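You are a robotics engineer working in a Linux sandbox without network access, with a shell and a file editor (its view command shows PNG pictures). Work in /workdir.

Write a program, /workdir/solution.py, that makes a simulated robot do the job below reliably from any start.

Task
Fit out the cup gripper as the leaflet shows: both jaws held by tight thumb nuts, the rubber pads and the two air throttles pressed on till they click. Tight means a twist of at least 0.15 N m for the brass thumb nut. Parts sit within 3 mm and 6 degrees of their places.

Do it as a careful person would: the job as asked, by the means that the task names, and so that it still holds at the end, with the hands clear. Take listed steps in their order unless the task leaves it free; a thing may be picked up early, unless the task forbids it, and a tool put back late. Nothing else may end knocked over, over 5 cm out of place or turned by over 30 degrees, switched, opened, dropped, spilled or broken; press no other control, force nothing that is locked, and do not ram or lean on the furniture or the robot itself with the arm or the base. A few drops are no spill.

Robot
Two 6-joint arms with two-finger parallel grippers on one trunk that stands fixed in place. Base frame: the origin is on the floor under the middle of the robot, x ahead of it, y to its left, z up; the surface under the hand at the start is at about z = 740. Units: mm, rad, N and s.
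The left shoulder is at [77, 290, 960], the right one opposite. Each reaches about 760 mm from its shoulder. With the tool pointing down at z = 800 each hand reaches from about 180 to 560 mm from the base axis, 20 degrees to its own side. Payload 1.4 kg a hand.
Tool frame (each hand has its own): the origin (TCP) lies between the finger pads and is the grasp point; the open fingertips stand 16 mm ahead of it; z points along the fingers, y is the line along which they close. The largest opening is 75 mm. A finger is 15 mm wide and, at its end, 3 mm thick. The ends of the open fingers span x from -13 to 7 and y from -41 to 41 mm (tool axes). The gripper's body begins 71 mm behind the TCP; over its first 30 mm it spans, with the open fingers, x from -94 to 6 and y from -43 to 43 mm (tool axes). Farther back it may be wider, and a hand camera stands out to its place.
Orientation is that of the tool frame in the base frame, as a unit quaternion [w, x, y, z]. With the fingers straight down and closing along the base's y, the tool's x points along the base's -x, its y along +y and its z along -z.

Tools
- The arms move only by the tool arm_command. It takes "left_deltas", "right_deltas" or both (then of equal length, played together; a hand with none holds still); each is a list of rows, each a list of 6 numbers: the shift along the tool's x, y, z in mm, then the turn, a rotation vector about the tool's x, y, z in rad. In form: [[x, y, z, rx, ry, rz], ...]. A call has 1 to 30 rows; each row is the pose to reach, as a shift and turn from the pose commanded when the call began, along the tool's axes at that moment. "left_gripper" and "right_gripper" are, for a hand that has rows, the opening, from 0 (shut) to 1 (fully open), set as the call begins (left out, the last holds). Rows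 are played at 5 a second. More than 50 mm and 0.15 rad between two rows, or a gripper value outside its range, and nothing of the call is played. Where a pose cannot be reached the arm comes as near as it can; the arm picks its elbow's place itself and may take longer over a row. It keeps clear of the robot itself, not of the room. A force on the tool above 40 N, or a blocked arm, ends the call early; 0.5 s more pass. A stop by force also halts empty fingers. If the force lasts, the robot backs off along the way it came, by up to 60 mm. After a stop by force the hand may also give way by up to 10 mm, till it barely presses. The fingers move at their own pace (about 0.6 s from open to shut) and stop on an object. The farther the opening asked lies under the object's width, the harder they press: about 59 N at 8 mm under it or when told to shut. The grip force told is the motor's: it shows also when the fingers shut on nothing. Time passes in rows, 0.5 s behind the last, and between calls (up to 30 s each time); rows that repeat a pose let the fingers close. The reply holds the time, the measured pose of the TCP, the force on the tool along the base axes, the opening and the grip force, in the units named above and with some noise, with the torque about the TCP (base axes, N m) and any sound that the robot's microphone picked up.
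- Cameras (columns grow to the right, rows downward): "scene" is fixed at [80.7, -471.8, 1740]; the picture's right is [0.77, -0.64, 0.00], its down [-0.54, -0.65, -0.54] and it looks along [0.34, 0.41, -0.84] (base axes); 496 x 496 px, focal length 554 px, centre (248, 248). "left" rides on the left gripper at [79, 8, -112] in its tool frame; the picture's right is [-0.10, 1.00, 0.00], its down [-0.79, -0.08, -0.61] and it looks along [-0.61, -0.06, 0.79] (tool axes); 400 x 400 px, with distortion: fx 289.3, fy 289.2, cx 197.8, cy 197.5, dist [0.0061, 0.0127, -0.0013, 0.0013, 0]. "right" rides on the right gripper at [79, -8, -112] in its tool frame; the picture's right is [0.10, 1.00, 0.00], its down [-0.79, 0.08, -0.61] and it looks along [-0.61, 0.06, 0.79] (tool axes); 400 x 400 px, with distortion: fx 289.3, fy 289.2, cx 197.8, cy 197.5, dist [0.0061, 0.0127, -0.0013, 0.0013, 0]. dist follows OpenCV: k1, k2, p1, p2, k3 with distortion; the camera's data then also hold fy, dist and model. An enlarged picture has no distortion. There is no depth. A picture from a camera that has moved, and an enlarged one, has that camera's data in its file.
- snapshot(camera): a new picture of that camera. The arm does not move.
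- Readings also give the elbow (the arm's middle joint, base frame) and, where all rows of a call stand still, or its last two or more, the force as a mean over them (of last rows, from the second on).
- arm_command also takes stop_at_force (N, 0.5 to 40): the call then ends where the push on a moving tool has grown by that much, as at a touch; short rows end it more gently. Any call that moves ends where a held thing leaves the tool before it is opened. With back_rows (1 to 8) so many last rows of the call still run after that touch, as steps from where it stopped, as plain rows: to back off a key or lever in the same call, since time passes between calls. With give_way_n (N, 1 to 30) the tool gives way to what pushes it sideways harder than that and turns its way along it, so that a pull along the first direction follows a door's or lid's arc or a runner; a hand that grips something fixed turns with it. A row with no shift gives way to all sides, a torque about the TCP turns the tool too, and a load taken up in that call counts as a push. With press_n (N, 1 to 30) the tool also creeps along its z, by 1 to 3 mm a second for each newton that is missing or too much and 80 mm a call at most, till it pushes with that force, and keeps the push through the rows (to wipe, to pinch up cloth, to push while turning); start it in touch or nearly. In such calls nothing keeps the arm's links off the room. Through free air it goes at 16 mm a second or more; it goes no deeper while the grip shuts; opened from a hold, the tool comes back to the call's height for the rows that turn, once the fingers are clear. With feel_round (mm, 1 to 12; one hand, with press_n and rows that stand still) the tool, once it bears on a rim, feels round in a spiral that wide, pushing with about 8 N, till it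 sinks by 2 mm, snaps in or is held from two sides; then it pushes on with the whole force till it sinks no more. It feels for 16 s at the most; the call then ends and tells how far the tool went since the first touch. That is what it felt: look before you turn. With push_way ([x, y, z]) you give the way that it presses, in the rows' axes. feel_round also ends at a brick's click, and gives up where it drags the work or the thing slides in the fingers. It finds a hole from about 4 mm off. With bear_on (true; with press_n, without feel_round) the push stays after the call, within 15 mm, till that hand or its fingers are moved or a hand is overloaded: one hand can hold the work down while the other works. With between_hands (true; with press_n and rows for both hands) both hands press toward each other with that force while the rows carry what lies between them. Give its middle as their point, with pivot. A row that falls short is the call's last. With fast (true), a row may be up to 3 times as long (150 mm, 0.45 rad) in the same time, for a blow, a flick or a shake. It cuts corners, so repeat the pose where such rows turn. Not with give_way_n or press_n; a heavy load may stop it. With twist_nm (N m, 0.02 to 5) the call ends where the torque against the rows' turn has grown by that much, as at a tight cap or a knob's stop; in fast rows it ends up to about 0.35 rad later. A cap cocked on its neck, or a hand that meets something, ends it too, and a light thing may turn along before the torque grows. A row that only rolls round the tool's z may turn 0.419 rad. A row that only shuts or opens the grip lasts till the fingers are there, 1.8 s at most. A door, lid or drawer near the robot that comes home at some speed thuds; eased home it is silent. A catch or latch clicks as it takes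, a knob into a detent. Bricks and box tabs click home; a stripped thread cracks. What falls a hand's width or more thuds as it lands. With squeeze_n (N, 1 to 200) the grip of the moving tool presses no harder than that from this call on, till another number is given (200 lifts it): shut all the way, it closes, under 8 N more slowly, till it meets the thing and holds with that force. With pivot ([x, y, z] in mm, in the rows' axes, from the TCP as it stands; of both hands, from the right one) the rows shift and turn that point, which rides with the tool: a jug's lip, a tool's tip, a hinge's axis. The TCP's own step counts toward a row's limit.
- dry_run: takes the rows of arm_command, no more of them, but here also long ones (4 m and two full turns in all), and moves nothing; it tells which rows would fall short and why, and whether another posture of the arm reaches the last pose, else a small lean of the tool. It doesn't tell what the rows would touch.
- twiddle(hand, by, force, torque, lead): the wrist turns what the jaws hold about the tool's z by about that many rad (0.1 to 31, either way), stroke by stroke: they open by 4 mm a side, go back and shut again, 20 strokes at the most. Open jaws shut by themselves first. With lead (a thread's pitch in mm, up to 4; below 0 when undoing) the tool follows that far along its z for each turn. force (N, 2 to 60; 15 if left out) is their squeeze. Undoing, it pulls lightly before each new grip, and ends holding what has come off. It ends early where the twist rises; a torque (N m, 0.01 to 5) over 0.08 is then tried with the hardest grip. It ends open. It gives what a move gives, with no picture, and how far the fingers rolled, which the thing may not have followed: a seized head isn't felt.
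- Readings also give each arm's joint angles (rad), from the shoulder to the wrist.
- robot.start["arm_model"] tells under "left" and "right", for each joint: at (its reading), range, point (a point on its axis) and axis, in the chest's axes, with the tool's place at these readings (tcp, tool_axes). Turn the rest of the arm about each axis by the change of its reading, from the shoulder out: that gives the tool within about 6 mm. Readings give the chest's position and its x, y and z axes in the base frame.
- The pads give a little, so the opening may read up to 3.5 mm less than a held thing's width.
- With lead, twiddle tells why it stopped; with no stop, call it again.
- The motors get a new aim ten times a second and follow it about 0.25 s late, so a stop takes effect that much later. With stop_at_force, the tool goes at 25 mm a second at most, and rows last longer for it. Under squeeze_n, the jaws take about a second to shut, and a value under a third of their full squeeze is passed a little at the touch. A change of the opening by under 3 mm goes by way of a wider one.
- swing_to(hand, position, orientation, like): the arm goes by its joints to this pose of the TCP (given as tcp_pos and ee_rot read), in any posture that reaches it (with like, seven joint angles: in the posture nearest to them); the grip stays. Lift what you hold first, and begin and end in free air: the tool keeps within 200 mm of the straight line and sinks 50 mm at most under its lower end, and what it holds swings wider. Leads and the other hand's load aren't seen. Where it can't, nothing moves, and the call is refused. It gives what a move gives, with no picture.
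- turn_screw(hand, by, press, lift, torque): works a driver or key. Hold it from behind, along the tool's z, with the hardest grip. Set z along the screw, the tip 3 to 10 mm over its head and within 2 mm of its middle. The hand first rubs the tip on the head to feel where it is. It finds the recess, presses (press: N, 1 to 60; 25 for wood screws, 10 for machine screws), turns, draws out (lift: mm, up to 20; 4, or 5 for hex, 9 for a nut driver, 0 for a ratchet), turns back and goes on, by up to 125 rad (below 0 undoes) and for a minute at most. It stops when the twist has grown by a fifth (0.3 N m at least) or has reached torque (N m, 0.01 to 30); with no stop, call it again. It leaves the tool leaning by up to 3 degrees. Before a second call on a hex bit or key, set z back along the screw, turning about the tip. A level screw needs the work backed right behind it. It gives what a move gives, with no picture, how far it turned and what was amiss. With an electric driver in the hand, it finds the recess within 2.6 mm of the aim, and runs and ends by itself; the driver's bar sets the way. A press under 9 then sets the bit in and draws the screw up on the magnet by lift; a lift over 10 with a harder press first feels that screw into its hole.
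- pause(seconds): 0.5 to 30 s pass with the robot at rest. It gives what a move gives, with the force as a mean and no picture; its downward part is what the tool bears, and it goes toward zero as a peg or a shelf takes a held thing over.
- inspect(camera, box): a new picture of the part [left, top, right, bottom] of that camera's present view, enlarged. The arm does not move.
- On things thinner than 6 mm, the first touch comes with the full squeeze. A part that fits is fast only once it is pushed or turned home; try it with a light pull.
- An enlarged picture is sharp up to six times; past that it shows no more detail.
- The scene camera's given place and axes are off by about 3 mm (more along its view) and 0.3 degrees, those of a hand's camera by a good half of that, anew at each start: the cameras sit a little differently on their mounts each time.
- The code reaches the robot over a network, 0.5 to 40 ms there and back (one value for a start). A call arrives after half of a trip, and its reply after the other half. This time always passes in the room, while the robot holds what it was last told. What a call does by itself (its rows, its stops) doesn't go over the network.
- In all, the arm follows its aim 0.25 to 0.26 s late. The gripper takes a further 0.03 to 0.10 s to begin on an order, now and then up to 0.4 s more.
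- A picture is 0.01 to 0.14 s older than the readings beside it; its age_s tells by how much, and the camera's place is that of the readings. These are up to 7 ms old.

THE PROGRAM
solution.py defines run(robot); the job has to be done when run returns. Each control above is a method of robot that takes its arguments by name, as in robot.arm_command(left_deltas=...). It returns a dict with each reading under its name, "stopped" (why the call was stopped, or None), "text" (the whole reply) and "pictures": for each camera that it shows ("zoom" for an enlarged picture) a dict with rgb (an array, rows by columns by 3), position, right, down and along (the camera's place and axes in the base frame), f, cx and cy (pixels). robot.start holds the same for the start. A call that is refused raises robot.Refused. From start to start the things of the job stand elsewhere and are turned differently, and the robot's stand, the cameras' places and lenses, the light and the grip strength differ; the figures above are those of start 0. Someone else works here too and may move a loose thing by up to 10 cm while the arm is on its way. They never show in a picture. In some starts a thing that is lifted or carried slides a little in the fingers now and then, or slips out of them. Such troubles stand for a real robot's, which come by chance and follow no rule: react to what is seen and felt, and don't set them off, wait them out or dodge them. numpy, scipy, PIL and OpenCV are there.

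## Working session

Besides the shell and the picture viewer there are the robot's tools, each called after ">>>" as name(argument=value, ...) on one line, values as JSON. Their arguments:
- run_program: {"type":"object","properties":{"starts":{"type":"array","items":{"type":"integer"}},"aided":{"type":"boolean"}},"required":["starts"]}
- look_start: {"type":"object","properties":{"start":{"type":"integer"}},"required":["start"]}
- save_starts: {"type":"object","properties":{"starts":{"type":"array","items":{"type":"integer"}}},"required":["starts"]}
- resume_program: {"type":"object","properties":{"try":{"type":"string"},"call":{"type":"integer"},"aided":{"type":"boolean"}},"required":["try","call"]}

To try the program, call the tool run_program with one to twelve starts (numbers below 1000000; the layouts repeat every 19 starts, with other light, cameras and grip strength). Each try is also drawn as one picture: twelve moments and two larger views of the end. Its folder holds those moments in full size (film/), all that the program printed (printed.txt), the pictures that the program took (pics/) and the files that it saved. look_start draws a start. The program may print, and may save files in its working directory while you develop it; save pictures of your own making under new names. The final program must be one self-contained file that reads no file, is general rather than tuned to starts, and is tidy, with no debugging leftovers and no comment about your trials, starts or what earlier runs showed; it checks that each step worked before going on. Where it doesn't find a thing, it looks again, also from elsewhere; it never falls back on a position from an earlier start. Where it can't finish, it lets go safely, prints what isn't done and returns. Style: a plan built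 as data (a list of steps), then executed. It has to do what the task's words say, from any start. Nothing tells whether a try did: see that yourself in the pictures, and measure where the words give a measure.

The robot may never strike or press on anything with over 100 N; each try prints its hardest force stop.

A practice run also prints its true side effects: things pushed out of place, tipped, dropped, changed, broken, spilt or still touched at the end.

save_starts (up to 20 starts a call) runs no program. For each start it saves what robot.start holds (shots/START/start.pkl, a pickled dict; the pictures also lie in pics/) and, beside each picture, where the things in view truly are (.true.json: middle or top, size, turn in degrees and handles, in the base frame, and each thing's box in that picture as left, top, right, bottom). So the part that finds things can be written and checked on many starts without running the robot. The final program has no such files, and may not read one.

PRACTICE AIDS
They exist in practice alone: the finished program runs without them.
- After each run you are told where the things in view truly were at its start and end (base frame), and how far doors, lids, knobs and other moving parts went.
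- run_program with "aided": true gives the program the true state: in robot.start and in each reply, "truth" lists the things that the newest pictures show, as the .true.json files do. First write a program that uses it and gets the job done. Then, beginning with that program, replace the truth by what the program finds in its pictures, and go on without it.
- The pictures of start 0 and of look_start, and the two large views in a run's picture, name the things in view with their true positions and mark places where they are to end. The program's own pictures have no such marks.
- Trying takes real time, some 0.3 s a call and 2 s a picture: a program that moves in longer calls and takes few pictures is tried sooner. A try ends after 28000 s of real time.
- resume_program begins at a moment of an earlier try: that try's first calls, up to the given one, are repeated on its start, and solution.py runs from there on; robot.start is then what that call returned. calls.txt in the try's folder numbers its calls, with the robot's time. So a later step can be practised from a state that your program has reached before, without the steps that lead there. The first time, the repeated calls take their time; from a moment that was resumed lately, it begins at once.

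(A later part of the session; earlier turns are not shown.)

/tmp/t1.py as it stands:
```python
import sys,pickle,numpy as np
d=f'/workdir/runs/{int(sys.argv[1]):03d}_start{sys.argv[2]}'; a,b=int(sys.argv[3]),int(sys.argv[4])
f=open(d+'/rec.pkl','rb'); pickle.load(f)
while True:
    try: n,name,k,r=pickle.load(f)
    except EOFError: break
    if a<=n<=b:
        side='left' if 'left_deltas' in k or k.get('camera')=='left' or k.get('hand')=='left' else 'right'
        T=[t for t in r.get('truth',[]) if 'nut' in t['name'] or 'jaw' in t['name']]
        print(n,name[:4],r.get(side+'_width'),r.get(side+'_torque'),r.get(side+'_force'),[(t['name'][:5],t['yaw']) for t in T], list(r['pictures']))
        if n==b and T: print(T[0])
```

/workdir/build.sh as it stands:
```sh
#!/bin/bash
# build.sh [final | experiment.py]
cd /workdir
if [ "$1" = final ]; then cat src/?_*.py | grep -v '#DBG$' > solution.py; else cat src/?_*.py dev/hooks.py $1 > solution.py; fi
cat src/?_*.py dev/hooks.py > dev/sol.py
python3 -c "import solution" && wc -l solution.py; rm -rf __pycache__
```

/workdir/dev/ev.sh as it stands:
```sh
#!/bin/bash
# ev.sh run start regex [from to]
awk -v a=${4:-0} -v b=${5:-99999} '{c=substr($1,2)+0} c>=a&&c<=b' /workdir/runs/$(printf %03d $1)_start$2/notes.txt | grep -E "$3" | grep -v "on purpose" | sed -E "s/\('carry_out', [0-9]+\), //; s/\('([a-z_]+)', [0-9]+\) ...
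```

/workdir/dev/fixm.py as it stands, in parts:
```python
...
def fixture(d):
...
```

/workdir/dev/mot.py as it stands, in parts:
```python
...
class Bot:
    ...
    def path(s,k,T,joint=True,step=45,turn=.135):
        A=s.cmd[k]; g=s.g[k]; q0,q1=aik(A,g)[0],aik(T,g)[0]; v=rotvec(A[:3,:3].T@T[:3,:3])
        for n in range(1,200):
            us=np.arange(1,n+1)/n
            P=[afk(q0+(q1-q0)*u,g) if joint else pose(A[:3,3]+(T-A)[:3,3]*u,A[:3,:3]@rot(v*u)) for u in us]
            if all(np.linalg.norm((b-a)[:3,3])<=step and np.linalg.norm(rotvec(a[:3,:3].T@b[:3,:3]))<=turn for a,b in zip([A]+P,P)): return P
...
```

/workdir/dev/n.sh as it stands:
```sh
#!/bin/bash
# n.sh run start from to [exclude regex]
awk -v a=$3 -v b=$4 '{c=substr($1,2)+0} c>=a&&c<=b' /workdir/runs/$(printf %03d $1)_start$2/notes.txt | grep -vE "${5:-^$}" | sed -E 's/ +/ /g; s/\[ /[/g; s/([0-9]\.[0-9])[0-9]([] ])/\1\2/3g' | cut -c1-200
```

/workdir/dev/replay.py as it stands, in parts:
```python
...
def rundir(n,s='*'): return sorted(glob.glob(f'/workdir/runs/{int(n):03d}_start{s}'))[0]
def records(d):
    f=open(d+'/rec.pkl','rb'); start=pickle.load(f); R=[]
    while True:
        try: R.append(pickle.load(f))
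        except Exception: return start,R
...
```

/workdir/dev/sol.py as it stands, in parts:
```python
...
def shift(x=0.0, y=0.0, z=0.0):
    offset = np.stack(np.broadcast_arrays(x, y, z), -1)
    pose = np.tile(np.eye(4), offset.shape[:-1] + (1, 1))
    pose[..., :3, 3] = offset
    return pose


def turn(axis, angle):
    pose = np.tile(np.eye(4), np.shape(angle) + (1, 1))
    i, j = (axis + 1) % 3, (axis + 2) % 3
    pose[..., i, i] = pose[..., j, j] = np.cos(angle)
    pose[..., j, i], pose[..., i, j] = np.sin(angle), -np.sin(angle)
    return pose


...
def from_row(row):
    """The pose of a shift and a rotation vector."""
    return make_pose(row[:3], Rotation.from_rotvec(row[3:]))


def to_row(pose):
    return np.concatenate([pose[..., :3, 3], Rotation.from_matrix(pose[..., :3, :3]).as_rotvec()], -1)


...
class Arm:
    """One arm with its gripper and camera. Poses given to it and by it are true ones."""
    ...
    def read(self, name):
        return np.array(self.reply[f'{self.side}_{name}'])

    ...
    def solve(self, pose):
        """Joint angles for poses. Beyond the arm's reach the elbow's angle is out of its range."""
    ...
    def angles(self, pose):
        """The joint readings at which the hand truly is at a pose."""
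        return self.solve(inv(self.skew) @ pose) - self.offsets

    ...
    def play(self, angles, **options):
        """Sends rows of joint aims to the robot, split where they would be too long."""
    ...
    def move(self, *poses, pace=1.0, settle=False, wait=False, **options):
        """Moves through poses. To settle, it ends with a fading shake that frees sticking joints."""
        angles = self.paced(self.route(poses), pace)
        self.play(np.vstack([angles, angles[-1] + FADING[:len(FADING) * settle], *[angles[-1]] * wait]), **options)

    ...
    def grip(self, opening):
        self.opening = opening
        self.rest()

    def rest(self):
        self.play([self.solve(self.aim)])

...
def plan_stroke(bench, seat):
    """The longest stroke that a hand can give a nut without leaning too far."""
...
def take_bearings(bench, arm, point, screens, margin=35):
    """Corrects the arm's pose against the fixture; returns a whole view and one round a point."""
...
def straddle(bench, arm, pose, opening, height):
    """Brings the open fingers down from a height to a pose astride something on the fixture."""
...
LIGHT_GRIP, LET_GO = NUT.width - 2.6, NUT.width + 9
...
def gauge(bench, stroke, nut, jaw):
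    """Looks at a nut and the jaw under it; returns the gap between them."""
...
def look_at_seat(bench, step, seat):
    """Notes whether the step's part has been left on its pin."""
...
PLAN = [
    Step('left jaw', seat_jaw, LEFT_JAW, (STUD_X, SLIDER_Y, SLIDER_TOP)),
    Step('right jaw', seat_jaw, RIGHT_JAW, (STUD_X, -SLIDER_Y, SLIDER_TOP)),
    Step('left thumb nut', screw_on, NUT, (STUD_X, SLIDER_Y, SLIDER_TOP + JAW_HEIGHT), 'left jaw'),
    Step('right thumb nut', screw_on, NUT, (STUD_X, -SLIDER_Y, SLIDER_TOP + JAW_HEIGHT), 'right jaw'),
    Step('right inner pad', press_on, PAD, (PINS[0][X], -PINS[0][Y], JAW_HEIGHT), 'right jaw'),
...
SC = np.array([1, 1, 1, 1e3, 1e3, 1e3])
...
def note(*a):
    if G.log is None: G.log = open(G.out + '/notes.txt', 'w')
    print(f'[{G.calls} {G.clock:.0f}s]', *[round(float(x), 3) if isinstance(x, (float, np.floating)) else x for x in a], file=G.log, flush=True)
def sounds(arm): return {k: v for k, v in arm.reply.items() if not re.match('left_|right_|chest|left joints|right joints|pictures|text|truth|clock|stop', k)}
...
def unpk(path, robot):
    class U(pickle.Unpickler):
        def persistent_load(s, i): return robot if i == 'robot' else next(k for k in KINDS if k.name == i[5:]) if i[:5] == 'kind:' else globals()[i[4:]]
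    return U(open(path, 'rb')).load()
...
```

```bash
cd /workdir && sed -E 's/ +/ /g; s/\[ /[/g; s/([0-9]\.[0-9])[0-9]([] ])/\1\2/4g; s/^\[[0-9]+ [0-9]+s\] (step)?//' runs/028_start43/notes.txt | awk 'NR<6 || (NR>33 && NR<72) || NR>88 || /^ ?at|HEARD/' | cut -c1-150
```

```text
at [-0.41 0.39 -0.73 0.5 4.5 0.3]
 [-90.0, -174.0] [0.31 0.27 0.07] [8.1 -5.3 0.1] 19.8 [0.0 2.5 -1.9 1.7 0.8 11.3] [-2.7 -2.4 -3.0 3.1 -6.6 5.9 ]
 [-90.0, -178.0] [-0.06 -0.17 0.1 ] [-4.5 2.3 -1.1] 19.8 [-0.3 2.89 -3.0 4.4 -2.3 12.0] [-1.9 -1.0 -11.8 13.6 -10.1 4.7]
 [-90.0, 178.0] [-0.1 0.06 0.06] [2.4 -1.3 0.3] 19.8 [-0.36 0.9 -2.6 3.7 0.4 13.8] [1.7 -3.4 -4.4 6.2 -12.8 9.6]
 [-90.0, 174.0] [0.11 0.32 0.09] [6.6 -3.2 0. ] 19.8 [-0.6 2.2 -2.2 2.7 -1.0 10.6] [-1.6 0.0 -10.3 11.1 -7.9 5.0]
at [0.42 0.45 3.24 -2.8 -0.2 -1. ]
at [0.19 1.16 -0.04 -2.2 -0.2 -2.8]
at [-1.19 0.19 -0.93 0.6 4.5 0.3]
 [-90.0, 70.0] [-0.02 0.06 0.15] [-3.9 1.9 1.6] 20.5 [-0.2 2.8 -2.2 1.4 2.6 11.3] [-3.3 -2.6 -2.8 1.5 -5.5 5.8]
 [-90.0, 66.0] [0.25 0.33 -0.06] [7.2 -3.9 -0.3] 20.5 [-0.6 0.3 -1.4 2.6 1.8 9.5] [1.8 -1.6 -1.7 0.1 -9. 7.3]
 [-90.0, 63.0] [-0.09 0.1 0.12] [3.8 -0.9 0.7] 20.5 [-0.72 0.3 -1.8 3.9 2.3 11.9 ] [2.6 -2.3 -1.9 0.7 -12.1 8.7]
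 [-90.0, 58.0] [0.1 0.13 0.07] [1.8 -2.3 0.2] 20.5 [-0.79 2.3 -1.7 2.7 1.6 15.2] [-1.2 -0.7 -5.2 4.0 -11.0 8.9]
 [-90.0, 55.0] [0.13 0. 0.12] [-3.6 1.1 0.2] 20.5 [-1.03 2.3 -2.2 4.9 2.9 19.3] [0.1 -1.4 -5.4 4.3 -16.4 11.5]
 [-90.0, 51.0] [0.07 0.05 0.34] [1.5 -1.2 1.1] 20.5 [-1.1 2.5 -1.6 2.8 3.0 24.1 ] [-0.5 -0.1 -5.5 4.2 -17.5 16.0]
 [-90.0, 48.0] [-0.04 0.1 0.14] [0.1 -1.6 0.1] 20.4 [-1.57 2.1 -2.3 5.0 5.7 31.9] [2.3 0.0 -7.5 5.6 -26.5 22.7 ]
 [-90.0, 44.0] [-0.04 -0.04 0.25] [-0.4 -0.6 0.2] 20.4 [-1.6 2.2 -2.2 5.7 6.4 32.2 ] [2.2 0.7 -8.4 6.9 -27.4 22.4]
 [-90.0, 43.0] [-0.18 -0.12 0.3 ] [-6.5 1.9 -0.9] 20.3 [-1.6 1.94 -3.0 2.6 10.8 30.5] [2. -3.8 -1.5 1.1 -25.1 22.2]
 [-91.0, 43.0] [0.02 0.07 0.27] [-0.1 0. 1.2] 19.9 [-1.7 2.2 -2.7 2.0 7.3 37.0] [1.5 0.7 -10.8 12.0 -27.4 28.6]
at [-0.54 1.26 -0.82 0.9 0.0 0.3]
 [-91.0, 42.0] [-0.14 -0.17 0.24] [-5.3 2.5 -0.1] 19.7 [-0.6 1.9 -2.0 -0.2 0.7 29.6] [1.0 -2.2 -3.1 0.1 -19.0 24.5]
 [-91.0, 41.0] [-0.1 0.09 0.29] [0.6 0.7 3.2] 19.7 [-0.46 2.0 -2.0 -1.2 0.3 39.9] [2.0 -3.1 -1.7 0.1 -25.8 33.5]
 [-91.0, 37.0] [0.02 0.1 0.34] [0.6 0.2 1.8] 19.7 [-0.54 2.4 -1.6 -0.0 1.5 48.8] [3.0 -3.0 0.1 -2.3 -33.1 40.0]
 [-91.0, 34.0] [0.04 0.14 0.43] [0.9 -2. 2.1] 19.7 [-0.7 2.5 -1.6 -1.8 -1.4 49.7] [2.3 0.7 -8.5 7.7 -32.3 40.9]
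 [-91.0, 30.0] [-0.02 0.09 0.44] [-0.3 -1.6 0.5] 19.7 [-1.1 2.3 -2.2 -3.9 1.9 53.1] [2.4 -0.1 -8.3 6.9 -32.8 44.9]
 [-91.0, 28.0] [-0.01 -0.12 0.71] [-4.7 1. 0.5] 19.7 [-1.3 2.3 -2.3 -4.3 2.3 64.7 ] [3.9 1.1 -11.1 10.5 -41.1 55.2]
 [-91.0, 25.0] [0.23 0.09 0.87] [4.7 -5.1 -0.4] 19.9 [-0.9 2.5 -1.3 -5.6 5.4 63.1] [2.8 -0.5 -2.7 2.9 -38.7 54.0]
 [-91.0, 22.0] [0.08 -0.01 0.66] [-4.9 0.6 -0.8] 20.4 [-1.0 2.1 -2.4 -6.4 7.9 65.4] [3.9 -2.1 -3.6 5.7 -40.6 57.1]
 [-91.0, 19.0] [0.01 0.11 0.66] [-0.9 -1. 0.1] 20.5 [-1.1 2.3 -2.1 -8.5 7.9 73.4] [4.0 -0.1 -6.6 10.1 -44.1 65.3]
 [-91.0, 19.0] [0.16 0. 0.87] [2.1 -2.8 -0.3] 20.2 [-1.7 2.36 -2.1 -6.4 9.3 72.9] [4.1 2.7 -11.7 14.4 -45.5 64.4]
at [0.18 0.99 0.76 -0.7 -2.6 -0.3]
 [-91.0, 19.0] [-0.01 0.07 0.54] [1.6 -2.6 0.5] 20.6 [0.7 2.3 -0.9 -5.4 -9.8 55.0] [2.7 -0.2 -7.1 9.1 -34.5 47.2]
 [-91.0, 19.0] [0.04 0.02 0.58] [0.9 -2.4 0.3] 20.7 [1.1 2.5 -1.0 -6.9 -8.6 60.8] [2.4 -2. -4.1 8.4 -36.5 52.4]
 [-91.0, 19.0] [0.06 0.05 0.5 ] [1.8 -2.5 0.1] 20.7 [1.59 2.3 -0.8 -9.0 -8.5 55.8 ] [1.1 -2.4 -3.0 10.6 -30.7 48.9]
 [-91.0, 18.0] [-0.03 0.06 0.43] [2.3 -1.5 1.3] 20.7 [2.0 2.2 -1.1 -9.0 -9.5 50.9] [0.6 -3.4 -3.5 15.2 -26.9 45.0]
 [-91.0, 18.0] [-0.12 0. 0.39] [-2.7 -0.5 -0.1] 20.6 [2.46 2.3 -1.2 -11.1 -12.8 40.5] [-1.9 -2.5 -7.5 23.1 -16.2 37.0]
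 [-91.0, 18.0] [-0.07 -0.03 0.3 ] [-3.7 1.3 0.6] 20.2 [1.34 2.3 -1.6 -8.1 -10.7 36.1] [-1.7 -0.3 -12.4 24.8 -15.0 32.5]
 [-91.0, 18.0] [-0.11 -0.01 0.39] [-4.2 0.1 -0.1] 19.8 [0.7 2.3 -1.9 -1.8 -3.3 35.1 ] [0.4 -2.9 -5.2 14.6 -20.8 29.1]
 [-91.0, 18.0] [0.19 0.01 0.64] [-0.3 -1.9 -1.1] 19.8 [-0.1 2.6 -1.9 -2.1 0.3 48.2] [1.6 -0.9 -7.4 14.3 -30.0 40.5]
 [-91.0, 18.0] [0.07 0.07 0.64] [-3. -0.2 0.2] 20.0 [0.1 2.5 -2.0 -2.6 3.9 61.4] [4.2 -2.0 -4.7 13.5 -40.1 53.3 ]
 [-91.0, 18.0] [0.06 0.22 0.62] [-1.9 -0.5 1.6] 20.6 [0.3 2.3 -2.3 -3.3 2.9 66.5 ] [5.0 -0.2 -10.3 22.0 -42.3 59.8]
at [0.66 1.14 2.06 -0.3 -6.3 -0.3]
 [-91.0, 17.0] [-0.06 0. 0.59] [-0.4 -1.1 2. ] 20.7 [1.18 2.2 -0.0 -5.0 -3.3 57.5] [2.4 -5.6 10. -9.4 -34.7 50.0]
 [-91.0, 17.0] [-0.12 -0.08 0.5 ] [-4.6 1.1 1.3] 20.6 [0.71 2.1 -0.0 -10.2 -4.6 62.1 ] [2.0 -1.6 1.4 -1.2 -33.9 55.7]
 [-91.0, 17.0] [-0.11 0.08 0.53] [0.3 -1.7 2.5] 20.7 [0.1 2.3 0.0 -9.8 -1.3 66.6] [2.5 -1.1 2.5 -4.3 -37.0 59.4]
 [-91.0, 17.0] [0.22 0.14 0.67] [4.1 -4.3 0.8] 20.7 [0.8 2.5 0.6 -7.0 -7.2 49.6] [0.3 2.2 -4.8 8.5 -27.2 42.5]
at [-1.13 1.18 -0.22 1.1 4.5 -1.5]
at [-0.44 0.99 -1.62 1.4 1.9 -1.6]
 [-91.0, 14.0] [0.04 0.3 0.45] [5.3 -3.4 0. ] 20.3 [-0.2 2.13 -2.5 -2.2 -4.9 56.3] [4.3 -3.4 -5.1 4.3 -37.6 48.5]
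 [-91.0, 14.0] [0.02 0. 0.69] [-0.7 -1.2 0.5] 20.8 [-0.08 2.5 -3.0 -8.4 -4.2 69.0] [3.2 -3.9 -6.4 7.2 -40.4 61.0]
 [-91.0, 14.0] [0.11 0.21 0.81] [4.5 -3.8 -0.3] 20.4 [-0.8 2.4 -2.4 -8. -1.0 67.2] [3.2 -1.6 -6.8 4.8 -39.2 59.2]
 [-91.0, 14.0] [0.02 0.07 0.55] [1.5 -1.4 0.8] 20.5 [-1.1 2.2 -3.0 -6.8 2.8 61.2] [2.9 -3.1 -5.0 3.4 -36.0 53.5]
 [-91.0, 14.0] [0.18 0. 0.64] [-3.3 -0.3 -0.6] 20.5 [-0.66 2.4 -3.1 -1.0 0.8 58.2] [4. -2.8 -7.8 10.2 -39.4 48.1]
 [-91.0, 13.0] [-0.07 0. 0.39] [-2.1 0.5 -0.5] 20.4 [-1.6 2.51 -3.4 -2. 1.3 46.0] [1.3 0.6 -15.3 15.5 -29.0 37.4]
 [-91.0, 13.0] [0.01 -0.04 0.28] [-2.3 0.3 0.4] 20.1 [-2.8 2.1 -3.5 2.3 3.7 41.8] [2.3 4.7 -22.2 18.2 -30.5 32.2]
 [-91.0, 13.0] [-0.04 -0.17 0.21] [-6.3 1.8 -0.1] 19.9 [-3.2 1.3 -3.6 0.7 8.4 30.5] [1.3 3.1 -17.6 10.6 -22.5 23.1]
 [-91.0, 13.0] [0.05 0.01 0.33] [-3. -0.4 -0.4] 19.9 [-4.2 1.9 -3.7 -2.5 13.0 42.8] [0.5 3.7 -17.1 7.6 -28.6 33.4]
 [-91.0, 13.0] [0.03 -0.11 0.67] [-6.2 0.2 0. ] 20.0 [-4.2 1.9 -3.9 -5.5 13.0 64.6] [2.2 6.5 -24.3 17.8 -41.1 54.7]
cpu 0.588 {'arm_command': 236}
```

```bash
cd /workdir && dev/n.sh 27 45 280 345 'search' | cut -c1-150 | head -60; python3 /tmp/t1.py 27 45 438 475 | awk '{print $1,$3,$(NF-3),$(NF-1)}' | tr '\n' ';'
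```

```text
[282 402s] bearings 0.77 504 [-0.41 1.4 0.4 ] [1.8 0.0 2.2]
[282 402s] held 0.671 0.645 [0.01 -0. 0.01 0.0 0.3 -0. ]
[282 402s] sight [-0.96 0.85 12.4 2.9 5.1 -2.3] F [6.1 1.5 -0.4]
[283 407s] lower 4.8 3.5 [-2.01 -0.59 4.7 -6.0 7.7 -1.0] F [2.8 1.1 3.3]
[285 407s] bearings 0.72 413 [-0.4 -2.21 -1.0] [-2.1 1.7 -2.7]
[285 407s] held 0.697 0.716 [0. -0. -0.01 -0.03 -0.6 0.0]
[285 407s] sight [0.12 0.12 5.7 -6.5 4.3 1.7] F [2.8 1.1 3.3]
[286 409s] lower 5.794 0.0 [0.6 -0.24 6.1 -8.87 0.6 2.0] F [-3.9 -1.7 1.3]
[287 411s] swing -1.222 [-0.11 -0.15 0.0] [-4.4 -2.5 -1.3] 19.7 57.9 [-0.4 0.5 5.7 -0.7 -3.4 11.6]
[289 413s] stroke right 0.915 1.396 -0.524
[292 418s] bearings 0.58 532 [-2.1 -1.19 -5.2] [-2.4 11.5 -0.3]
[296 425s] bearings 0.51 585 [3.31 0.9 5.5] [0.7 -18.2 3.1]
[296 425s] GAP 5.657 jaw [-0.24 1.82 -14.3 0.5 -1.8 10.4]
[297 430s] swing -0.524 [-0.02 0.08 -0.0] [5.7 5.6 0.6] 21.2 22.1 [-4. -0.8 1.5 -5.5 17.9 11.3]
[298 432s] swing 1.396 [-0.05 0.1 0.01] [8.5 0.4 -0.5] 30.2 0.0 [-1.5 4.8 -0.7 18.6 8.4 4.3]
[299 435s] swing -0.524 [0.04 0. -0.02] [-1.2 -1.1 1.6] 18.8 0.0 [5.8 0.5 10.6 20.0 -21.1 -12.1]
[300 438s] swing 1.396 [-0.02 0.07 -0.0] [4.6 0.9 0.7] 29.9 0.1 [0.7 4.2 -1.6 19.7 11.9 1.9]
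[301 440s] swing -0.524 [0.02 -0.04 0.0] [-1.7 -2.6 0.3] 18.9 0.5 [6.2 0.9 9.8 24.9 -19.6 -4.5 ]
[302 443s] swing 1.396 [-0.01 0.05 0.0] [2.8 0.4 0.9] 30.0 0.6 [-0.8 8.8 -4.8 40.1 12.2 -0.6]
[303 445s] swing -0.524 [0.07 0.03 0.0] [-6.5 -6.3 1.1] 20.2 7.6 [1.2 0.9 8.8 8.6 -8.6 0.5]
[304 448s] swing 1.396 [0. 0.1 -0.06] [-1. 0.4 0.3] 30.3 0.1 [-0.83 6.8 -4.8 30.4 13.5 2.4]
[305 450s] swing -0.524 [0.09 -0.06 0. ] [-5.9 -6.4 0.1] 18.6 0.2 [6.5 0.6 9.7 14.3 -17.4 -7.1]
[306 453s] swing 1.396 [-0.02 0.06 -0.0] [1.5 0.1 0. ] 30.5 0.1 [-0.1 5.4 -3.4 25.4 13.0 -0.0]
[307 455s] swing -0.524 [0.04 0. 0.06] [-6.3 -5.5 1.5] 18.5 0.1 [6.6 0.6 9.0 21.7 -20.8 -11.2 ]
[308 458s] swing 1.396 [0.03 0. -0.04] [-5.2 0.4 -0.6] 30.4 0.9 [-1.3 9.5 -7.3 44.3 15.7 3.0]
[309 460s] trouble stopped in row 7 (right hand): the held thing left the tool; the commanded pose is now the measured one None [-1.2 -2. -1.2] [0.37 
[309 460s] SETBACK stopped in row 7 (right hand): the held thing left the tool; the commanded pose is now the measured one [('carry_out', 1656), ('scr
[313 464s] CHECKPOINT begin right thumb nut
[318 468s] bearings 0.87 647 [-0.44 1.4 0.6] [-1.1 4.2 -1.7]
[318 468s] on seat [-0.25 -0.46 5.0 -5.7 -8.2 0.2]
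[318 468s] stroke right 0.873 1.396 -0.524
[321 473s] bearings 0.59 615 [3.04 -0.0 0.7] [0.5 6.8 -1.2]
[325 479s] bearings 0.77 576 [0.63 1.4 0.9] [1.4 -4.8 3.4]
[325 479s] GAP 4.906 jaw [-0.5 0.87 -14.27 0.4 -1.9 8.3]
[326 483s] swing -0.524 [0.04 0.01 -0.0] [-0.6 0. -0.2] 21.5 22.0 [-3.7 -2.5 -0.2 -11.0 17.9 10.4]
[327 486s] swing 1.396 [-0.02 0.06 0.0] [0.8 1.2 0.9] 30.3 0.1 [-0.7 4.0 -4.0 16.7 11.3 0.7]
[328 488s] swing -0.524 [0.05 -0.02 0.0] [-6.7 -5.1 0.5] 19.1 0.0 [6.6 -0.7 8.5 10.4 -21.3 -10.3]
[329 491s] swing 1.396 [-0.07 0.06 -0.0] [2.7 0.8 0.2] 30.4 0.1 [-1.2 5.8 -7.5 34.2 15.0 -3.4]
[330 494s] swing -0.524 [-0.04 0.06 0.0] [0.8 -0.3 0.9] 21.3 16.7 [2.2 -0.7 0.7 5.6 -1.6 -0.5]
[331 497s] swing 1.396 [-0.02 0.07 0.0] [0.4 -0.1 -0.2] 29.9 0.1 [-1.3 5.4 -4.3 19.7 13.4 3.8]
[332 499s] swing -0.524 [-0.06 0. -0.01] [-4.5 -4.2 0.3] 21.2 14.9 [2.8 -2.0 0.1 0.1 1.4 -0.3]
[333 502s] swing 1.396 [-0.03 0.04 -0.0] [-1.3 -0.7 -0.2] 30.8 0.1 [-0.2 4.3 -4.4 19.7 13.2 -2.3]
[334 504s] swing -0.524 [0.06 0. 0.05] [-4.4 -5.7 1.3] 18.9 0.0 [7.3 -0.4 8.8 16.0 -22.0 -7.5]
[335 507s] swing 1.396 [-0.02 0.02 -0.0] [-2.7 0. 0.1] 30.9 0.0 [-1.1 4.6 -5.0 21.3 8.5 -1.7]
[336 509s] swing -0.524 [0. -0.02 -0.01] [-1.1 -1.7 0.4] 18.7 0.0 [6.8 -1.0 8.4 8.9 -19.1 -8.2]
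[337 512s] swing 1.396 [-0.04 0.05 0.0] [3.1 0.8 1.6] 30.0 0.0 [-0.1 3.9 -5.5 20.9 14.6 -1.8]
[338 514s] swing -0.524 [0.02 -0.02 0.0] [4.7 2.1 0.7] 18.7 0.7 [7.8 -0.9 7.9 16.4 -20.1 -9.4]
[339 517s] swing 1.396 [-0.01 0.04 -0.0] [-0.7 1.2 0.1] 29.9 0.1 [-1.7 4.3 -4.9 24.2 13.2 1.1]
[342 517s] bearings 0.25 371 [0.96 -2.0 -4.4] [-0.8 -13.0 6.2]
[342 517s] SETBACK the cup gripper does not show as it should [('carry_out', 1656), ('screw_on', 1563), ('run_down', 1526), ('gauge', 1512), ('take_be
438 None 87.0), -7.0)];439 30.1 87.0), -7.0)];440 20.3 88.0), -7.0)];441 20.3 84.0), -7.0)];442 20.3 80.0), -7.0)];443 20.3 77.0), -7.0)];444 30.6 77.0), -7.0)];445 30.6 77.0), -7.0)];446 18.4 64.0), -7.0)];447 30.5 64.0), -7.0)];448 20.3 64.0), -7.0)];449 20.3 61.0), -7.0)];450 20.3 57.0), -7.0)];451 20.3 52.0), -7.0)];452 30.2 52.0), -7.0)];453 30.2 52.0), -7.0)];454 20.7 28.0), -7.0)];455 30.9 28.0), -7.0)];456 20.3 28.0), -7.0)];457 20.3 25.0), -7.0)];458 20.3 21.0), -7.0)];459 20.3 17.0), -7.0)];460 30.4 17.0), -7.0)];461 30.4 17.0), -7.0)];462 19.0 -16.0), -7.0)];463 30.2 -16.0), -7.0)];464 19.7 -16.0), -7.0)];465 19.7 -18.0), -7.0)];466 19.7 -22.0), -7.0)];467 19.7 -26.0), -7.0)];468 29.8 -27.0), -7.0)];469 29.8 -27.0), -7.0)];470 18.8 -46.0), -7.0)];471 30.0 -46.0), -7.0)];472 20.2 -47.0), -7.0)];473 20.2 -50.0), -7.0)];474 20.2 -54.0), -7.0)];475 20.2 -58.0), -7.0)];{'name': gripper 0, [806.0,;
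```

```bash
cd /workdir && cat dev/replay.py | head -40; cat > dev/aims.py <<'E'
# aims.py run start from to : joint aims (last row) and readings
import sys; sys.path.insert(0,'/workdir/dev')
import sol; from sol import *
import replay
def aims(run,start):
    s,R=replay.records(replay.rundir(run,start))
    class Rb: start=s
    A={k:Arm(Rb,k) for k in ('left','right')}
    for n,name,k,r in R:
        for side,a in A.items():
            if side+'_deltas' in k:
                P=np.array([a.aim@from_row(np.array(x)) for x in k[side+'_deltas']]); a.aim=P[-1]; a.reply=r
                yield n,a,a.solve(P),k,r
                if r['stopped'] or any('out of reach' in q for q in r): a.aim=a.reading
if __name__=='__main__':
    t=0
    for n,a,Q,k,r in aims(sys.argv[1],sys.argv[2]):
        if int(sys.argv[3])<=n<=int(sys.argv[4]): print(n,len(Q),round(r['clock']-t,1),Q[-1],((a.solve(a.reading)-Q[-1])*1e3).round(),[q for q in sounds(a) if 'allow' not in q])
        t=r['clock']
E
python3 dev/aims.py 27 45 294 308;  python3 dev/aims.py 27 47 300 313; python3 dev/aims.py 22 21 293 300; python3 dev/aims.py 22 26 280 288; grep -h calib runs/027_start4[57]/notes.txt | awk 'NR%6==0' | cut -c1-150
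```

```text
import pickle,cv2,glob,sys,os,shutil
sys.path.insert(0,'/workdir/dev')
def rundir(n,s='*'): return sorted(glob.glob(f'/workdir/runs/{int(n):03d}_start{s}'))[0]
def records(d):
    f=open(d+'/rec.pkl','rb'); start=pickle.load(f); R=[]
    while True:
        try: R.append(pickle.load(f))
        except Exception: return start,R
class Replay:
    class Refused(Exception): pass
    def __init__(s,d,at=0): s.d=d; s.start,s.R=records(d); s.i=at; s.files=dict(zip([r[0] for r in s.R if r[1]=='inspect'][::-1],sorted(glob.glob(d+'/pics/*_zoom.png'),key=lambda f:int(os.path.basename(f).split('_')[0]))[::-1]))
    def seek(s,call): s.i=[r[0] for r in s.R].index(call+1); return s
    def __getattr__(s,name):
        def call(**k):
            import sol
            while name!='inspect' and s.R[s.i][1]=='inspect': s.i+=1
            n,nm,kk,r=s.R[s.i]
            assert nm==name,(n,nm,name)
            s.i+=1; sol.G.calls=n
            return {**r,'pictures':{c:{**p,'rgb':cv2.imread(s.files[n])[:,:,::-1]} for c,p in r['pictures'].items()}}
        return call
294 1 0.7 [ 0.23  1.15  0.76  0.85  0.81 -0.91] [-1. -1.  1. -0.  1. -1.] []
297 9 5.2 [ 0.58  1.08  0.9   0.69 -0.79  0.91] [ 1. -8.  7. 11. 17. -3.] []
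298 9 2.5 [ 0.24  1.16  0.75  0.84  0.8  -0.91] [ 1.  3. -0. 22.  1. -5.] []
299 9 3.1 [ 0.58  1.08  0.91  0.69 -0.79  0.91] [ -5. -15.   7. -19. -12.   1.] []
300 9 2.3 [ 0.24  1.16  0.75  0.84  0.8  -0.91] [  5.  14. -21.  29.  -4.   2.] []
301 9 2.5 [ 0.58  1.08  0.91  0.69 -0.79  0.91] [ -7. -23.  25. -39.  -3.  -8.] []
302 9 2.5 [ 0.24  1.16  0.75  0.84  0.8  -0.91] [ 4.  6.  5. 25.  2.  9.] []
303 9 2.6 [ 0.58  1.08  0.91  0.69 -0.79  0.91] [ -0. -14.   3.  -3.  -3.  -4.] []
304 9 2.5 [ 0.24  1.16  0.75  0.84  0.8  -0.91] [ 3. 11. -6. 28. -1.  1.] []
305 9 2.5 [ 0.58  1.08  0.91  0.69 -0.79  0.91] [ -7.  -9.  -6. -10.  -8.  -6.] []
306 9 2.5 [ 0.24  1.16  0.75  0.84  0.8  -0.91] [  4.  10. -11.  27.  -4.   5.] []
307 9 2.6 [ 0.58  1.08  0.91  0.69 -0.79  0.91] [ -7. -14.   8. -23. -10.  -1.] []
308 9 2.5 [ 0.24  1.16  0.75  0.84  0.8  -0.91] [ 4. 14. -7. 38.  3.  3.] []
300 9 2.9 [ 0.28  1.13  0.75  0.88  0.68 -1.  ] [ 1. -1. -5.  7. -2.  2.] []
301 9 2.6 [ 0.56  1.08  0.86  0.78 -0.69  0.9 ] [ 2. -7.  4.  3.  7. -4.] []
302 9 2.5 [ 0.28  1.13  0.75  0.88  0.68 -1.  ] [-0.  2. -9.  9. -1. -1.] []
303 1 0.7 [ 0.28  1.13  0.75  0.88  0.68 -1.  ] [ 1. -1.  5. -2. -2.  1.] []
306 9 3.1 [ 0.56  1.08  0.86  0.78 -0.69  0.9 ] [ 1.  3. -7.  9. 12. -6.] []
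307 9 2.7 [ 0.28  1.13  0.76  0.87  0.68 -1.  ] [ 4. -7.  8. -0. -7.  7.] []
308 9 2.5 [ 0.56  1.08  0.86  0.78 -0.69  0.9 ] [ 0. -4.  0.  1.  6. -9.] []
309 9 2.5 [ 0.28  1.13  0.76  0.87  0.68 -1.  ] [  5.   4. -14.  10.  -8.   6.] []
310 9 2.6 [ 0.56  1.08  0.86  0.78 -0.69  0.9 ] [ -1.  -7.  14. -16.   5.  -9.] []
311 9 2.6 [ 0.28  1.13  0.76  0.87  0.68 -1.  ] [  3.  -8.  10. -11.  -5.   8.] []
312 9 2.5 [ 0.56  1.08  0.86  0.78 -0.69  0.9 ] [ -1.  -9.  13. -10.   9. -15.] []
313 9 2.3 [ 0.28  1.13  0.76  0.87  0.68 -1.  ] [ 4.  1. -4.  6. -5. -1.] []
293 10 3.2 [-0.32  1.1   0.78  0.81 -0.78  1.15] [ -0. -25. -20. -65.  -3.  -1.] []
294 7 2.0 [-0.53  0.74  1.54 -0.06  0.19 -0.14] [  5.   8. -27.  14.   1.   4.] []
295 1 0.9 [-0.53  0.74  1.54 -0.06  0.19 -0.14] [  2.   7. -24. -21.  12.   1.] []
296 1 0.8 [-0.52  0.73  1.55 -0.07  0.13 -0.08] [  2.   5. -15. -31.  14.  -5.] []
297 1 0.7 [-0.5   0.73  1.56 -0.08  0.07 -0.02] [  1.   5. -17. -27.  17.  -2.] []
298 1 0.8 [-0.49  0.73  1.56 -0.08  0.01  0.03] [  5.   4. -17. -27.   5.   1.] []
299 1 0.9 [-0.49  0.73  1.56 -0.08  0.01  0.03] [  9.   5. -19. -19.  15.  10.] []
300 7 1.9 [-0.65  1.04  0.91  0.69  0.75 -0.98] [ 5. -7.  8. -6. -8.  5.] []
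280 9 2.6 [ 0.58  1.07  0.91  0.69 -0.8   0.92] [ -6. -11.   5. -18.  -6. -10.] []
281 9 2.5 [ 0.24  1.15  0.77  0.83  0.8  -0.9 ] [ 5.  2. -2. 16.  1.  1.] []
282 9 2.5 [ 0.58  1.07  0.92  0.69 -0.8   0.92] [ -6. -17.  13. -21.  -7.  -6.] []
283 9 2.6 [ 0.24  1.15  0.77  0.83  0.8  -0.9 ] [  4.   7. -10.  19.   1.   3.] []
284 9 2.5 [ 0.58  1.07  0.92  0.68 -0.8   0.92] [ 3. -3. 17. 13. 29. -5.] []
285 9 2.6 [ 0.24  1.15  0.77  0.83  0.8  -0.9 ] [ 4. -5. 10.  4. -2.  6.] []
286 9 2.3 [ 0.58  1.08  0.92  0.68 -0.8   0.92] [ -5. -15.   8. -19.  -9.  -3.] []
287 9 2.6 [ 0.24  1.15  0.77  0.82  0.8  -0.9 ] [ 3. -1. -7. 11. -2.  0.] []
288 9 2.6 [ 0.58  1.08  0.92  0.68 -0.8   0.92] [ -6.  -9.  -2. -10. -11.  -2.] []
[45 44s] calib [ 21.22   1.91  -2.7  -24.91  11.25 -10.64] [ 17.29   1.09  -8.97 -70.2   13.58 -48.14] [577.15 -19.42 740.     0.     0.     0.02] [0.
[44 42s] calib [15.82  3.66  1.4   9.36  6.99 20.72] [  8.27  -4.28   7.33 -35.64   9.68  14.56] [566.6  -20.66 740.     0.     0.     0.02] [0.64 1.3
```

```bash
cd /workdir && cat > dev/x_sweep.py <<'E'


def experiment(robot):
    bench = unpk('/workdir/runs/027_start45/ck/346.pkl', robot)['bench']; step = PLAN[3]
    seat = bench.fixture.pose @ shift(*step.place); look_at_seat(bench, step, seat)
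    nut, jaw, stroke = bench.fitted[step.name], bench.fitted[step.jaw], plan_stroke(bench, seat); arm = stroke.arm
    note('stroke', stroke.arm.side, np.arccos(-stroke.grip[2, 2]), stroke.start, stroke.end)
    straddle(bench, arm, nut.pose @ turn(Z, stroke.start) @ stroke.grip, LET_GO + 6, 20); gap = gauge(bench, stroke, nut, jaw)
    skew = arm.skew
    for spin in np.linspace(stroke.start, stroke.end, 8):
        arm.move(seat @ turn(Z, spin) @ shift(z=gap - 3) @ stroke.grip, pace=0.4, settle=True)
        note('slow', spin, to_row(inv(seat @ turn(Z, spin)) @ arm.pose @ inv(stroke.grip)) * SC, arm.solve(arm.aim), arm.read('force'))
        try: take_bearings(bench, arm, nut.centre, [])
        except Setback: pass
        arm.skew = skew
    for per in (3, 5, 8):
        for _ in range(2):
            for start, end, opening, hop in ((stroke.end, stroke.start, LET_GO, 10), (stroke.start, stroke.end, LIGHT_GRIP, 0)):
                phase = np.linspace(0, np.pi, int(4 + per * abs(end - start)))
                spins, heights = start + (end - start) * (1 - np.cos(phase)) / 2, gap - 3.5 + hop * np.sin(phase)
                arm.opening = opening
                arm.play(arm.angles(stroke.seat @ turn(Z, spins) @ shift(z=heights) @ stroke.grip), fast=True)
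                for k in range(2):
                    note('swing', per, end, arm.read('width'), arm.read('grasp_force'), to_row(inv(stroke.seat @ turn(Z, end)) @ arm.pose @ inv(stroke.grip)) * SC, [t['yaw'] for t in arm.reply.get('truth', []) if 'nut' in t['name']])
                    if not k: arm.rest()
E
./build.sh dev/x_sweep.py
```

```text
1758 solution.py
```

>>> resume_program(try="027_start45", call=346, aided=true)

```text
start 45: the program ran to its end; ended at 627 s after 58 calls; force stops 0; side effects: gripper nut left is still touched; picture: runs/029_start45/film.png
truly, at the start (base frame, mm): left gripper jaw middle [379.0, -99.0, 755.0], turned 125.0 degrees; right gripper jaw middle [412.0, 112.0, 755.0], turned 35.0 degrees; brass thumb nut middle [450.0, -263.0, 747.0], turned 46.0 degrees; brass thumb nut middle [509.0, -217.0, 747.0], turned -19.0 degrees; rubber grip pad middle [469.0, 343.0, 752.0], turned 88.0 degrees; rubber grip pad middle [462.0, 294.0, 752.0], turned 74.0 degrees; rubber grip pad middle [668.0, 257.0, 752.0], turned 10.0 degrees; rubber grip pad middle [537.0, 201.0, 752.0], turned 62.0 degrees; blue air throttle middle [713.0, -301.0, 757.0], turned -40.0 degrees; red air throttle middle [551.0, -186.0, 757.0], turned -128.0 degrees
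truly, at the end (base frame, mm): left gripper jaw middle [529.0, 9.0, 821.0], turned -90.0 degrees; right gripper jaw middle [528.0, -69.0, 821.0], turned -90.0 degrees; brass thumb nut middle [588.0, -63.0, 829.0], turned -65.0 degrees; brass thumb nut middle [588.0, 3.0, 827.0], turned -7.0 degrees; rubber grip pad middle [469.0, 343.0, 752.0], turned 88.0 degrees; rubber grip pad middle [462.0, 294.0, 752.0], turned 74.0 degrees; rubber grip pad middle [668.0, 257.0, 752.0], turned 10.0 degrees; rubber grip pad middle [537.0, 201.0, 752.0], turned 62.0 degrees; blue air throttle middle [713.0, -301.0, 757.0], turned -40.0 degrees; gripper leaflet middle [784.0, -30.0, 873.0], turned -89.0 degrees
```

```bash
cd /workdir && dev/n.sh 29 45 0 999 search | cut -c1-140
```

```text
[3 528s] bearings 0.85 633 [-0.71 1.6 0.0] [-2.8 8.0 -1.2]
[3 528s] on seat [-0.48 -0.67 4.4 -14.0 -7.2 -0.3]
[3 528s] stroke right 0.915 1.396 -0.524
[6 532s] bearings 0.77 603 [3.15 -0.4 1.5] [-0.3 2.2 -1.1]
[10 537s] bearings 0.77 540 [-0.45 1.1 -0.2] [3.5 0.1 2.5]
[10 537s] GAP 4.365 jaw [-0.56 1.01 -14.2 0.4 -1.7 10.5]
[11 541s] slow 1.396 [-0.93 -0.44 2.3 -0.2 2.3 -1.6] [0.2 1.1 0.7 0.8 0.8 -0.9 ] [-0.3 -0.3 -0.5]
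[13 541s] bearings 0.77 404 [0.02 0.0 -0.4] [-3.5 -11.8 -0.8]
[14 547s] slow 1.122 [-0.4 0.13 -2.12 2.9 1.5 -0.4] [0.2 0.9 1.2 0.3 0.6 -0.5] [-0.3 0.6 0.1]
[16 547s] bearings 0.6 502 [-1.66 -0.81 -0.7] [-2.3 -7.3 2.1]
[17 553s] slow 0.848 [-0.65 0.76 0.3 1.7 3.3 1.6] [0.3 0.8 1.4 0.1 0.4 -0.3 ] [-2.2 -0.3 -0.1]
[19 553s] bearings 0.73 422 [-2.2 -0.91 -0.3] [-4.2 4.6 1.5]
[20 558s] slow 0.573 [-1.11 0.21 -0.1 1.7 5.6 -2.1] [0.3 0.8 1.5 0. 0.1 -0.0] [-0.9 -0.2 -1.4]
[22 558s] bearings 0.79 355 [-2.65 -0.2 -0.4] [-2.8 3.4 -1.6]
[23 562s] slow 0.299 [-0.7 -0.57 0.75 -1.0 2.4 2.0] [0.4 0.8 1.5 -0.0 -0.1 0.1] [-0.7 0.2 -0.7]
[25 562s] bearings 0.79 376 [-2.49 -0.2 -0.3] [-1.0 -1.5 -0.0]
[26 567s] slow 0.025 [-0.71 -0.01 0.8 -0.6 3.1 -1.4] [0.4 0.8 1.4 0.0 -0.3 0.3] [1.3 1.2 0.1]
[28 567s] bearings 0.78 304 [-2.64 0. -0.5] [3.1 -0.4 -1.5]
[29 572s] slow -0.249 [-1.1 -1.63 -1.32 -2.7 3.4 0.1] [0.5 0.9 1.2 0.3 -0.6 0.6 ] [0.1 -0.3 0.5]
[31 572s] bearings 0.81 345 [-3.06 0.1 -0.5 ] [4.4 -1.3 -2.5]
[32 577s] slow -0.524 [0.26 -0.75 0.2 -1.1 3.3 -1.8] [0.5 1.0 0.8 0.7 -0.7 0.9] [-1.3 -0.8 -0.9]
[34 577s] bearings 0.81 334 [-2.83 0.7 -0.1] [2.9 -2.1 -5.3]
[35 580s] swing 3 1.396 30.3 0.1 [-0.01 3.17 -0.0 12.1 7.9 1.4] [-134.0, -7.0]
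[36 580s] swing 3 1.396 30.3 0.0 [2.22 0.54 4.0 -0.4 -3.5 6.1] [-134.0, -7.0]
[37 583s] swing 3 -0.524 21.2 16.4 [0.57 -0.24 2.5 0.4 6.8 6.9] [119.0, -7.0]
[38 584s] swing 3 -0.524 21.2 16.1 [0.51 -0.11 2.7 2.1 7.2 7.8] [119.0, -7.0]
[39 586s] swing 3 1.396 29.9 0.0 [0.13 4.28 0.9 15.4 7.5 1.3] [119.0, -7.0]
[40 587s] swing 3 1.396 29.9 0.1 [0.97 2.52 1.7 7.9 4.5 4.0] [119.0, -7.0]
[41 590s] swing 3 -0.524 21.0 16.4 [-0.98 -0.2 0.08 -1.0 5.8 5.4] [11.0, -7.0]
[42 590s] swing 3 -0.524 21.0 16.7 [-0.77 -0.06 0.4 1.1 4.4 6.5] [11.0, -7.0]
[43 594s] swing 5 1.396 30.1 0.1 [1.94 -1.83 7.4 -11.3 -1.1 2.2] [11.0, -7.0]
[44 594s] swing 5 1.396 30.1 0.1 [3.52 0.31 4.8 -5.3 -5.2 6.8] [11.0, -7.0]
[45 598s] swing 5 -0.524 21.1 16.5 [-0.39 0.04 1.6 7.5 4.0 7.8 ] [-97.0, -7.0]
[46 598s] swing 5 -0.524 21.1 16.1 [-0.11 -0.04 1.9 7.5 4.0 7.8] [-97.0, -7.0]
[47 602s] swing 5 1.396 30.0 0.0 [2.53 -1.35 8.9 -14.2 -4.5 2.3] [-97.0, -7.0]
[48 602s] swing 5 1.396 30.0 0.1 [2.54 -0.93 8.6 -12.5 -2.6 1.7] [-97.0, -7.0]
[49 606s] swing 5 -0.524 21.2 16.5 [0.46 -0.26 6.6 3.1 -3.4 6.7] [154.0, -7.0]
[50 606s] swing 5 -0.524 21.2 16.3 [0.54 -0.21 6.8 3.1 -3.4 6.7] [154.0, -7.0]
[51 611s] swing 8 1.396 30.1 0.2 [2.2 -3.21 10.31 -18.0 -4.8 -2.6] [154.0, -7.0]
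[52 612s] swing 8 1.396 30.1 0.1 [1.66 -1.94 8.7 -13.0 -3.2 -3.3] [154.0, -7.0]
[53 616s] swing 8 -0.524 21.1 16.7 [0.73 -0.46 6.7 2.4 -0.5 1.5] [44.0, -7.0]
[54 617s] swing 8 -0.524 21.1 16.6 [0.84 -0.41 7.2 2.9 -2.3 1.7] [44.0, -7.0]
[55 621s] swing 8 1.396 30.0 0.1 [2.2 -2.18 8.71 -16.3 -1.6 -0.2] [44.0, -7.0]
[56 622s] swing 8 1.396 30.0 0.1 [2.1 -1.68 8.16 -14.6 0.3 -0.8] [44.0, -7.0]
[57 626s] swing 8 -0.524 21.2 16.9 [-0.23 -0.31 4.9 5.7 1.0 3.9 ] [-65.0, -7.0]
[58 627s] swing 8 -0.524 21.2 16.3 [-0.23 -0.31 5.0 5.7 1.0 3.9 ] [-65.0, -7.0]
[58 627s] cpu 11.035 {'arm_command': 102, 'inspect': 14}
```

```bash
cd /workdir && dev/n.sh 27 46 106 204 'search|bearings|trouble' | sed -E "s/\(the readings.*measured one//; s/\('([a-z_]+)', [0-9]+\),?/\1/g" | cut -c1-170 | awk 'NR<34 || NR>52'; dev/n.sh 27 37 168 192 'search|bearings|trouble' | sed -E "s/\(the readings.*measured one//" | cut -c1-170; dev/ev.sh 27 37 SETB | cut -c1-20; grep SETB runs/027_start{37,46}/notes.txt | sed -E "s/\(the readings.*measured one//; s/\('([a-z_]+)', [0-9]+\),?/\1/g" | cut -c1-250
```

```text
[106 120s] seated [-0.01 0.05 0.0 -2.7 1.8 -0.1 ]
[106 120s] CHECKPOINT begin left thumb nut
[110 127s] leg thumb nut [10.68 10.27 17.9 10.4] 10.2 right tilt 0.873 at [0. 0. 12.6] 21.4 from [497.6 -224.8 740.2] 0.277 0.031 to [603.6 56.8 819.7 ] 1.053 0.0 True
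[112 134s] pick 0 miss [0.05 -0.03 -26.4] part [498.8 -224.6 739.2 0. 0.0 0.2]
[114 138s] pick 1 miss [0.08 -0.52 0.5] part [498.2 -225. 739.2 -0. 0. 0.3]
[115 139s] gripped 20.3 51.5
[117 140s] held 0.796 0.882 [1.46 0.47 -0.1 12.5 -2.2 -6.8]
[120 145s] held 0.828 0.848 [0. 0.14 0.02 3.9 0.8 -2.0]
[120 145s] sight [-2.93 -0.7 19.01 10.2 10.1 -12.7] F [0. -0.3 0.1]
[123 148s] held 0.83 0.735 [0. 0. 0. -0. -0.08 -0. ]
[123 148s] sight [-1.03 1.87 10.7 6.7 7.3 -1.1] F [0.9 -0.2 -0.6]
[126 151s] held 0.816 0.748 [-0. -0. -0. 0. -0. -0.]
[126 151s] sight [-1.78 0.42 11.0 12.3 14.1 -3.4] F [-0.2 -0.2 0.3]
[127 154s] lower 4.8 3.5 [-0.09 1.66 5.9 4.4 5.3 -2.0] F [2.3 2.2 3. ]
[129 154s] held 0.836 0.762 [-0.01 0. -0.04 0.0 0.6 -0.0]
[129 154s] sight [0.78 -0.01 7.3 18.9 2.8 -2.0] F [2.3 2.2 3. ]
[130 159s] lower 4.8 3.5 [1.23 0.61 7.3 11.0 -9.3 -5.6] F [4.7 1.6 4.6]
[132 159s] held 0.829 0.775 [-0.01 0. -0. 0.05 0.9 -0.0]
[132 159s] sight [0.63 0.04 6.8 5.5 -9.1 -2.7] F [4.7 1.6 4.6]
[133 163s] lower 4.8 3.5 [0.68 0.34 6.7 7.6 -7.3 -4.8] F [2.3 1.4 3.5]
[135 163s] held 0.815 0.801 [-0.01 0. -0.01 0.0 0.9 -0.0]
[135 163s] sight [0.74 -0.06 6.8 8.4 -6.8 -6.2] F [2.3 1.4 3.5]
[138 166s] held 0.842 0.795 [-0. 0. 0.01 0.06 0.6 -0.0]
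[138 166s] sight [0.47 0.09 6.9 8.7 -0.5 -13.5] F [-3.2 -1.4 -3.1]
[141 169s] held 0.808 0.795 [-0. 0. 0. 0.05 0.54 -0.0]
[141 169s] sight [0.31 0.22 6.7 2.7 0.3 -9.6] F [1.2 1.6 -3.5]
[142 172s] lower 4.8 3.5 [-0.05 1.32 5.6 1.2 -0.5 -2.3] F [1.3 0.7 3.4]
[144 172s] held 0.822 0.781 [-0. 0. -0. 0.05 0.74 -0.0]
[144 172s] sight [0.57 0.05 7.0 8.6 -1.7 -3.6] F [1.3 0.7 3.4]
[145 177s] lower 4.8 3.5 [-0.5 -1.91 6.4 6.93 -5.8 -5.1] F [-6.5 -2.8 2. ]
[147 177s] held 0.842 0.795 [-0. 0. 0.01 0.05 0.9 -0.0]
[147 177s] sight [0.55 0.06 6.8 2.7 -8.1 0.3] F [-6.5 -2.8 2. ]
[148 182s] lower 4.8 3.5 [1.27 1.09 7.5 4.7 -8.5 0.2] F [1.6 0.2 3.9]
[171 206s] SETBACK the thumb nut does not go on [carry_out screw_on start_nut bring]
[175 211s] SETBACK stopped in row 5 (right hand): the force on the tool passed its limit at 40 N  [set_down
[181 217s] SETBACK stopped in row 4 (right hand): the force on the tool passed its limit at 40 N  [set_down
[187 223s] SETBACK stopped in row 4 (right hand): the force on the tool passed its limit at 40 N  [set_down
[193 229s] SETBACK stopped in row 4 (right hand): the force on the tool passed its limit at 41 N  [set_down
[199 235s] SETBACK stopped in row 5 (right hand): the held thing left the tool; the commanded pose is now the measured one [set_down travel move play]
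[203 238s] CHECKPOINT begin left thumb nut
[168 221s] held 0.821 0.868 [0.49 0.38 0.0 11.2 -1.0 -6.7]
[171 225s] held 0.689 0.689 [-0. -0. -0.01 -0. 0.46 -0.0]
[171 225s] sight [-1.42 0.28 22.9 3.1 8.7 -2.3] F [0.1 0.1 0. ]
[174 229s] held 0.682 0.662 [-0. -0. -0. -0. 0.44 -0.01]
[174 229s] sight [-1.81 1.28 11.3 3.3 4.9 -4.9] F [1.7 1.6 0.3]
[177 232s] held 0.636 0.702 [0.13 -0.1 -0.05 4.4 2.2 -2.7]
[177 232s] sight [-1.84 1.47 9.1 10.8 12.8 -2.3] F [3.5 1. -0.6]
[178 233s] SETBACK stopped in row 3 (right hand): the force on the tool passed its limit at 40 N  [('carry_out', 1656)
[185 241s] held 0.788 0.829 [-0.01 -0. -0.08 -0.0 -1.1 0.0]
[186 244s] set down [381.51 155.11 742.9 0.0 -0.0 1.0] [-0.3 -0.9 3.5]
[190 250s] CHECKPOINT begin left thumb nut
[178 233s] SETBACK s
runs/027_start37/notes.txt:[178 233s] SETBACK stopped in row 3 (right hand): the force on the tool passed its limit at 40 N  [carry_out screw_on start_nut bring slip_on lower play]
runs/027_start46/notes.txt:[171 206s] SETBACK the thumb nut does not go on [carry_out screw_on start_nut bring]
runs/027_start46/notes.txt:[175 211s] SETBACK stopped in row 5 (right hand): the force on the tool passed its limit at 40 N  [set_down travel move play]
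runs/027_start46/notes.txt:[181 217s] SETBACK stopped in row 4 (right hand): the force on the tool passed its limit at 40 N  [set_down travel move play]
runs/027_start46/notes.txt:[187 223s] SETBACK stopped in row 4 (right hand): the force on the tool passed its limit at 40 N  [set_down travel move play]
runs/027_start46/notes.txt:[193 229s] SETBACK stopped in row 4 (right hand): the force on the tool passed its limit at 41 N  [set_down travel move play]
runs/027_start46/notes.txt:[199 235s] SETBACK stopped in row 5 (right hand): the held thing left the tool; the commanded pose is now the measured one [set_down travel move play]
```

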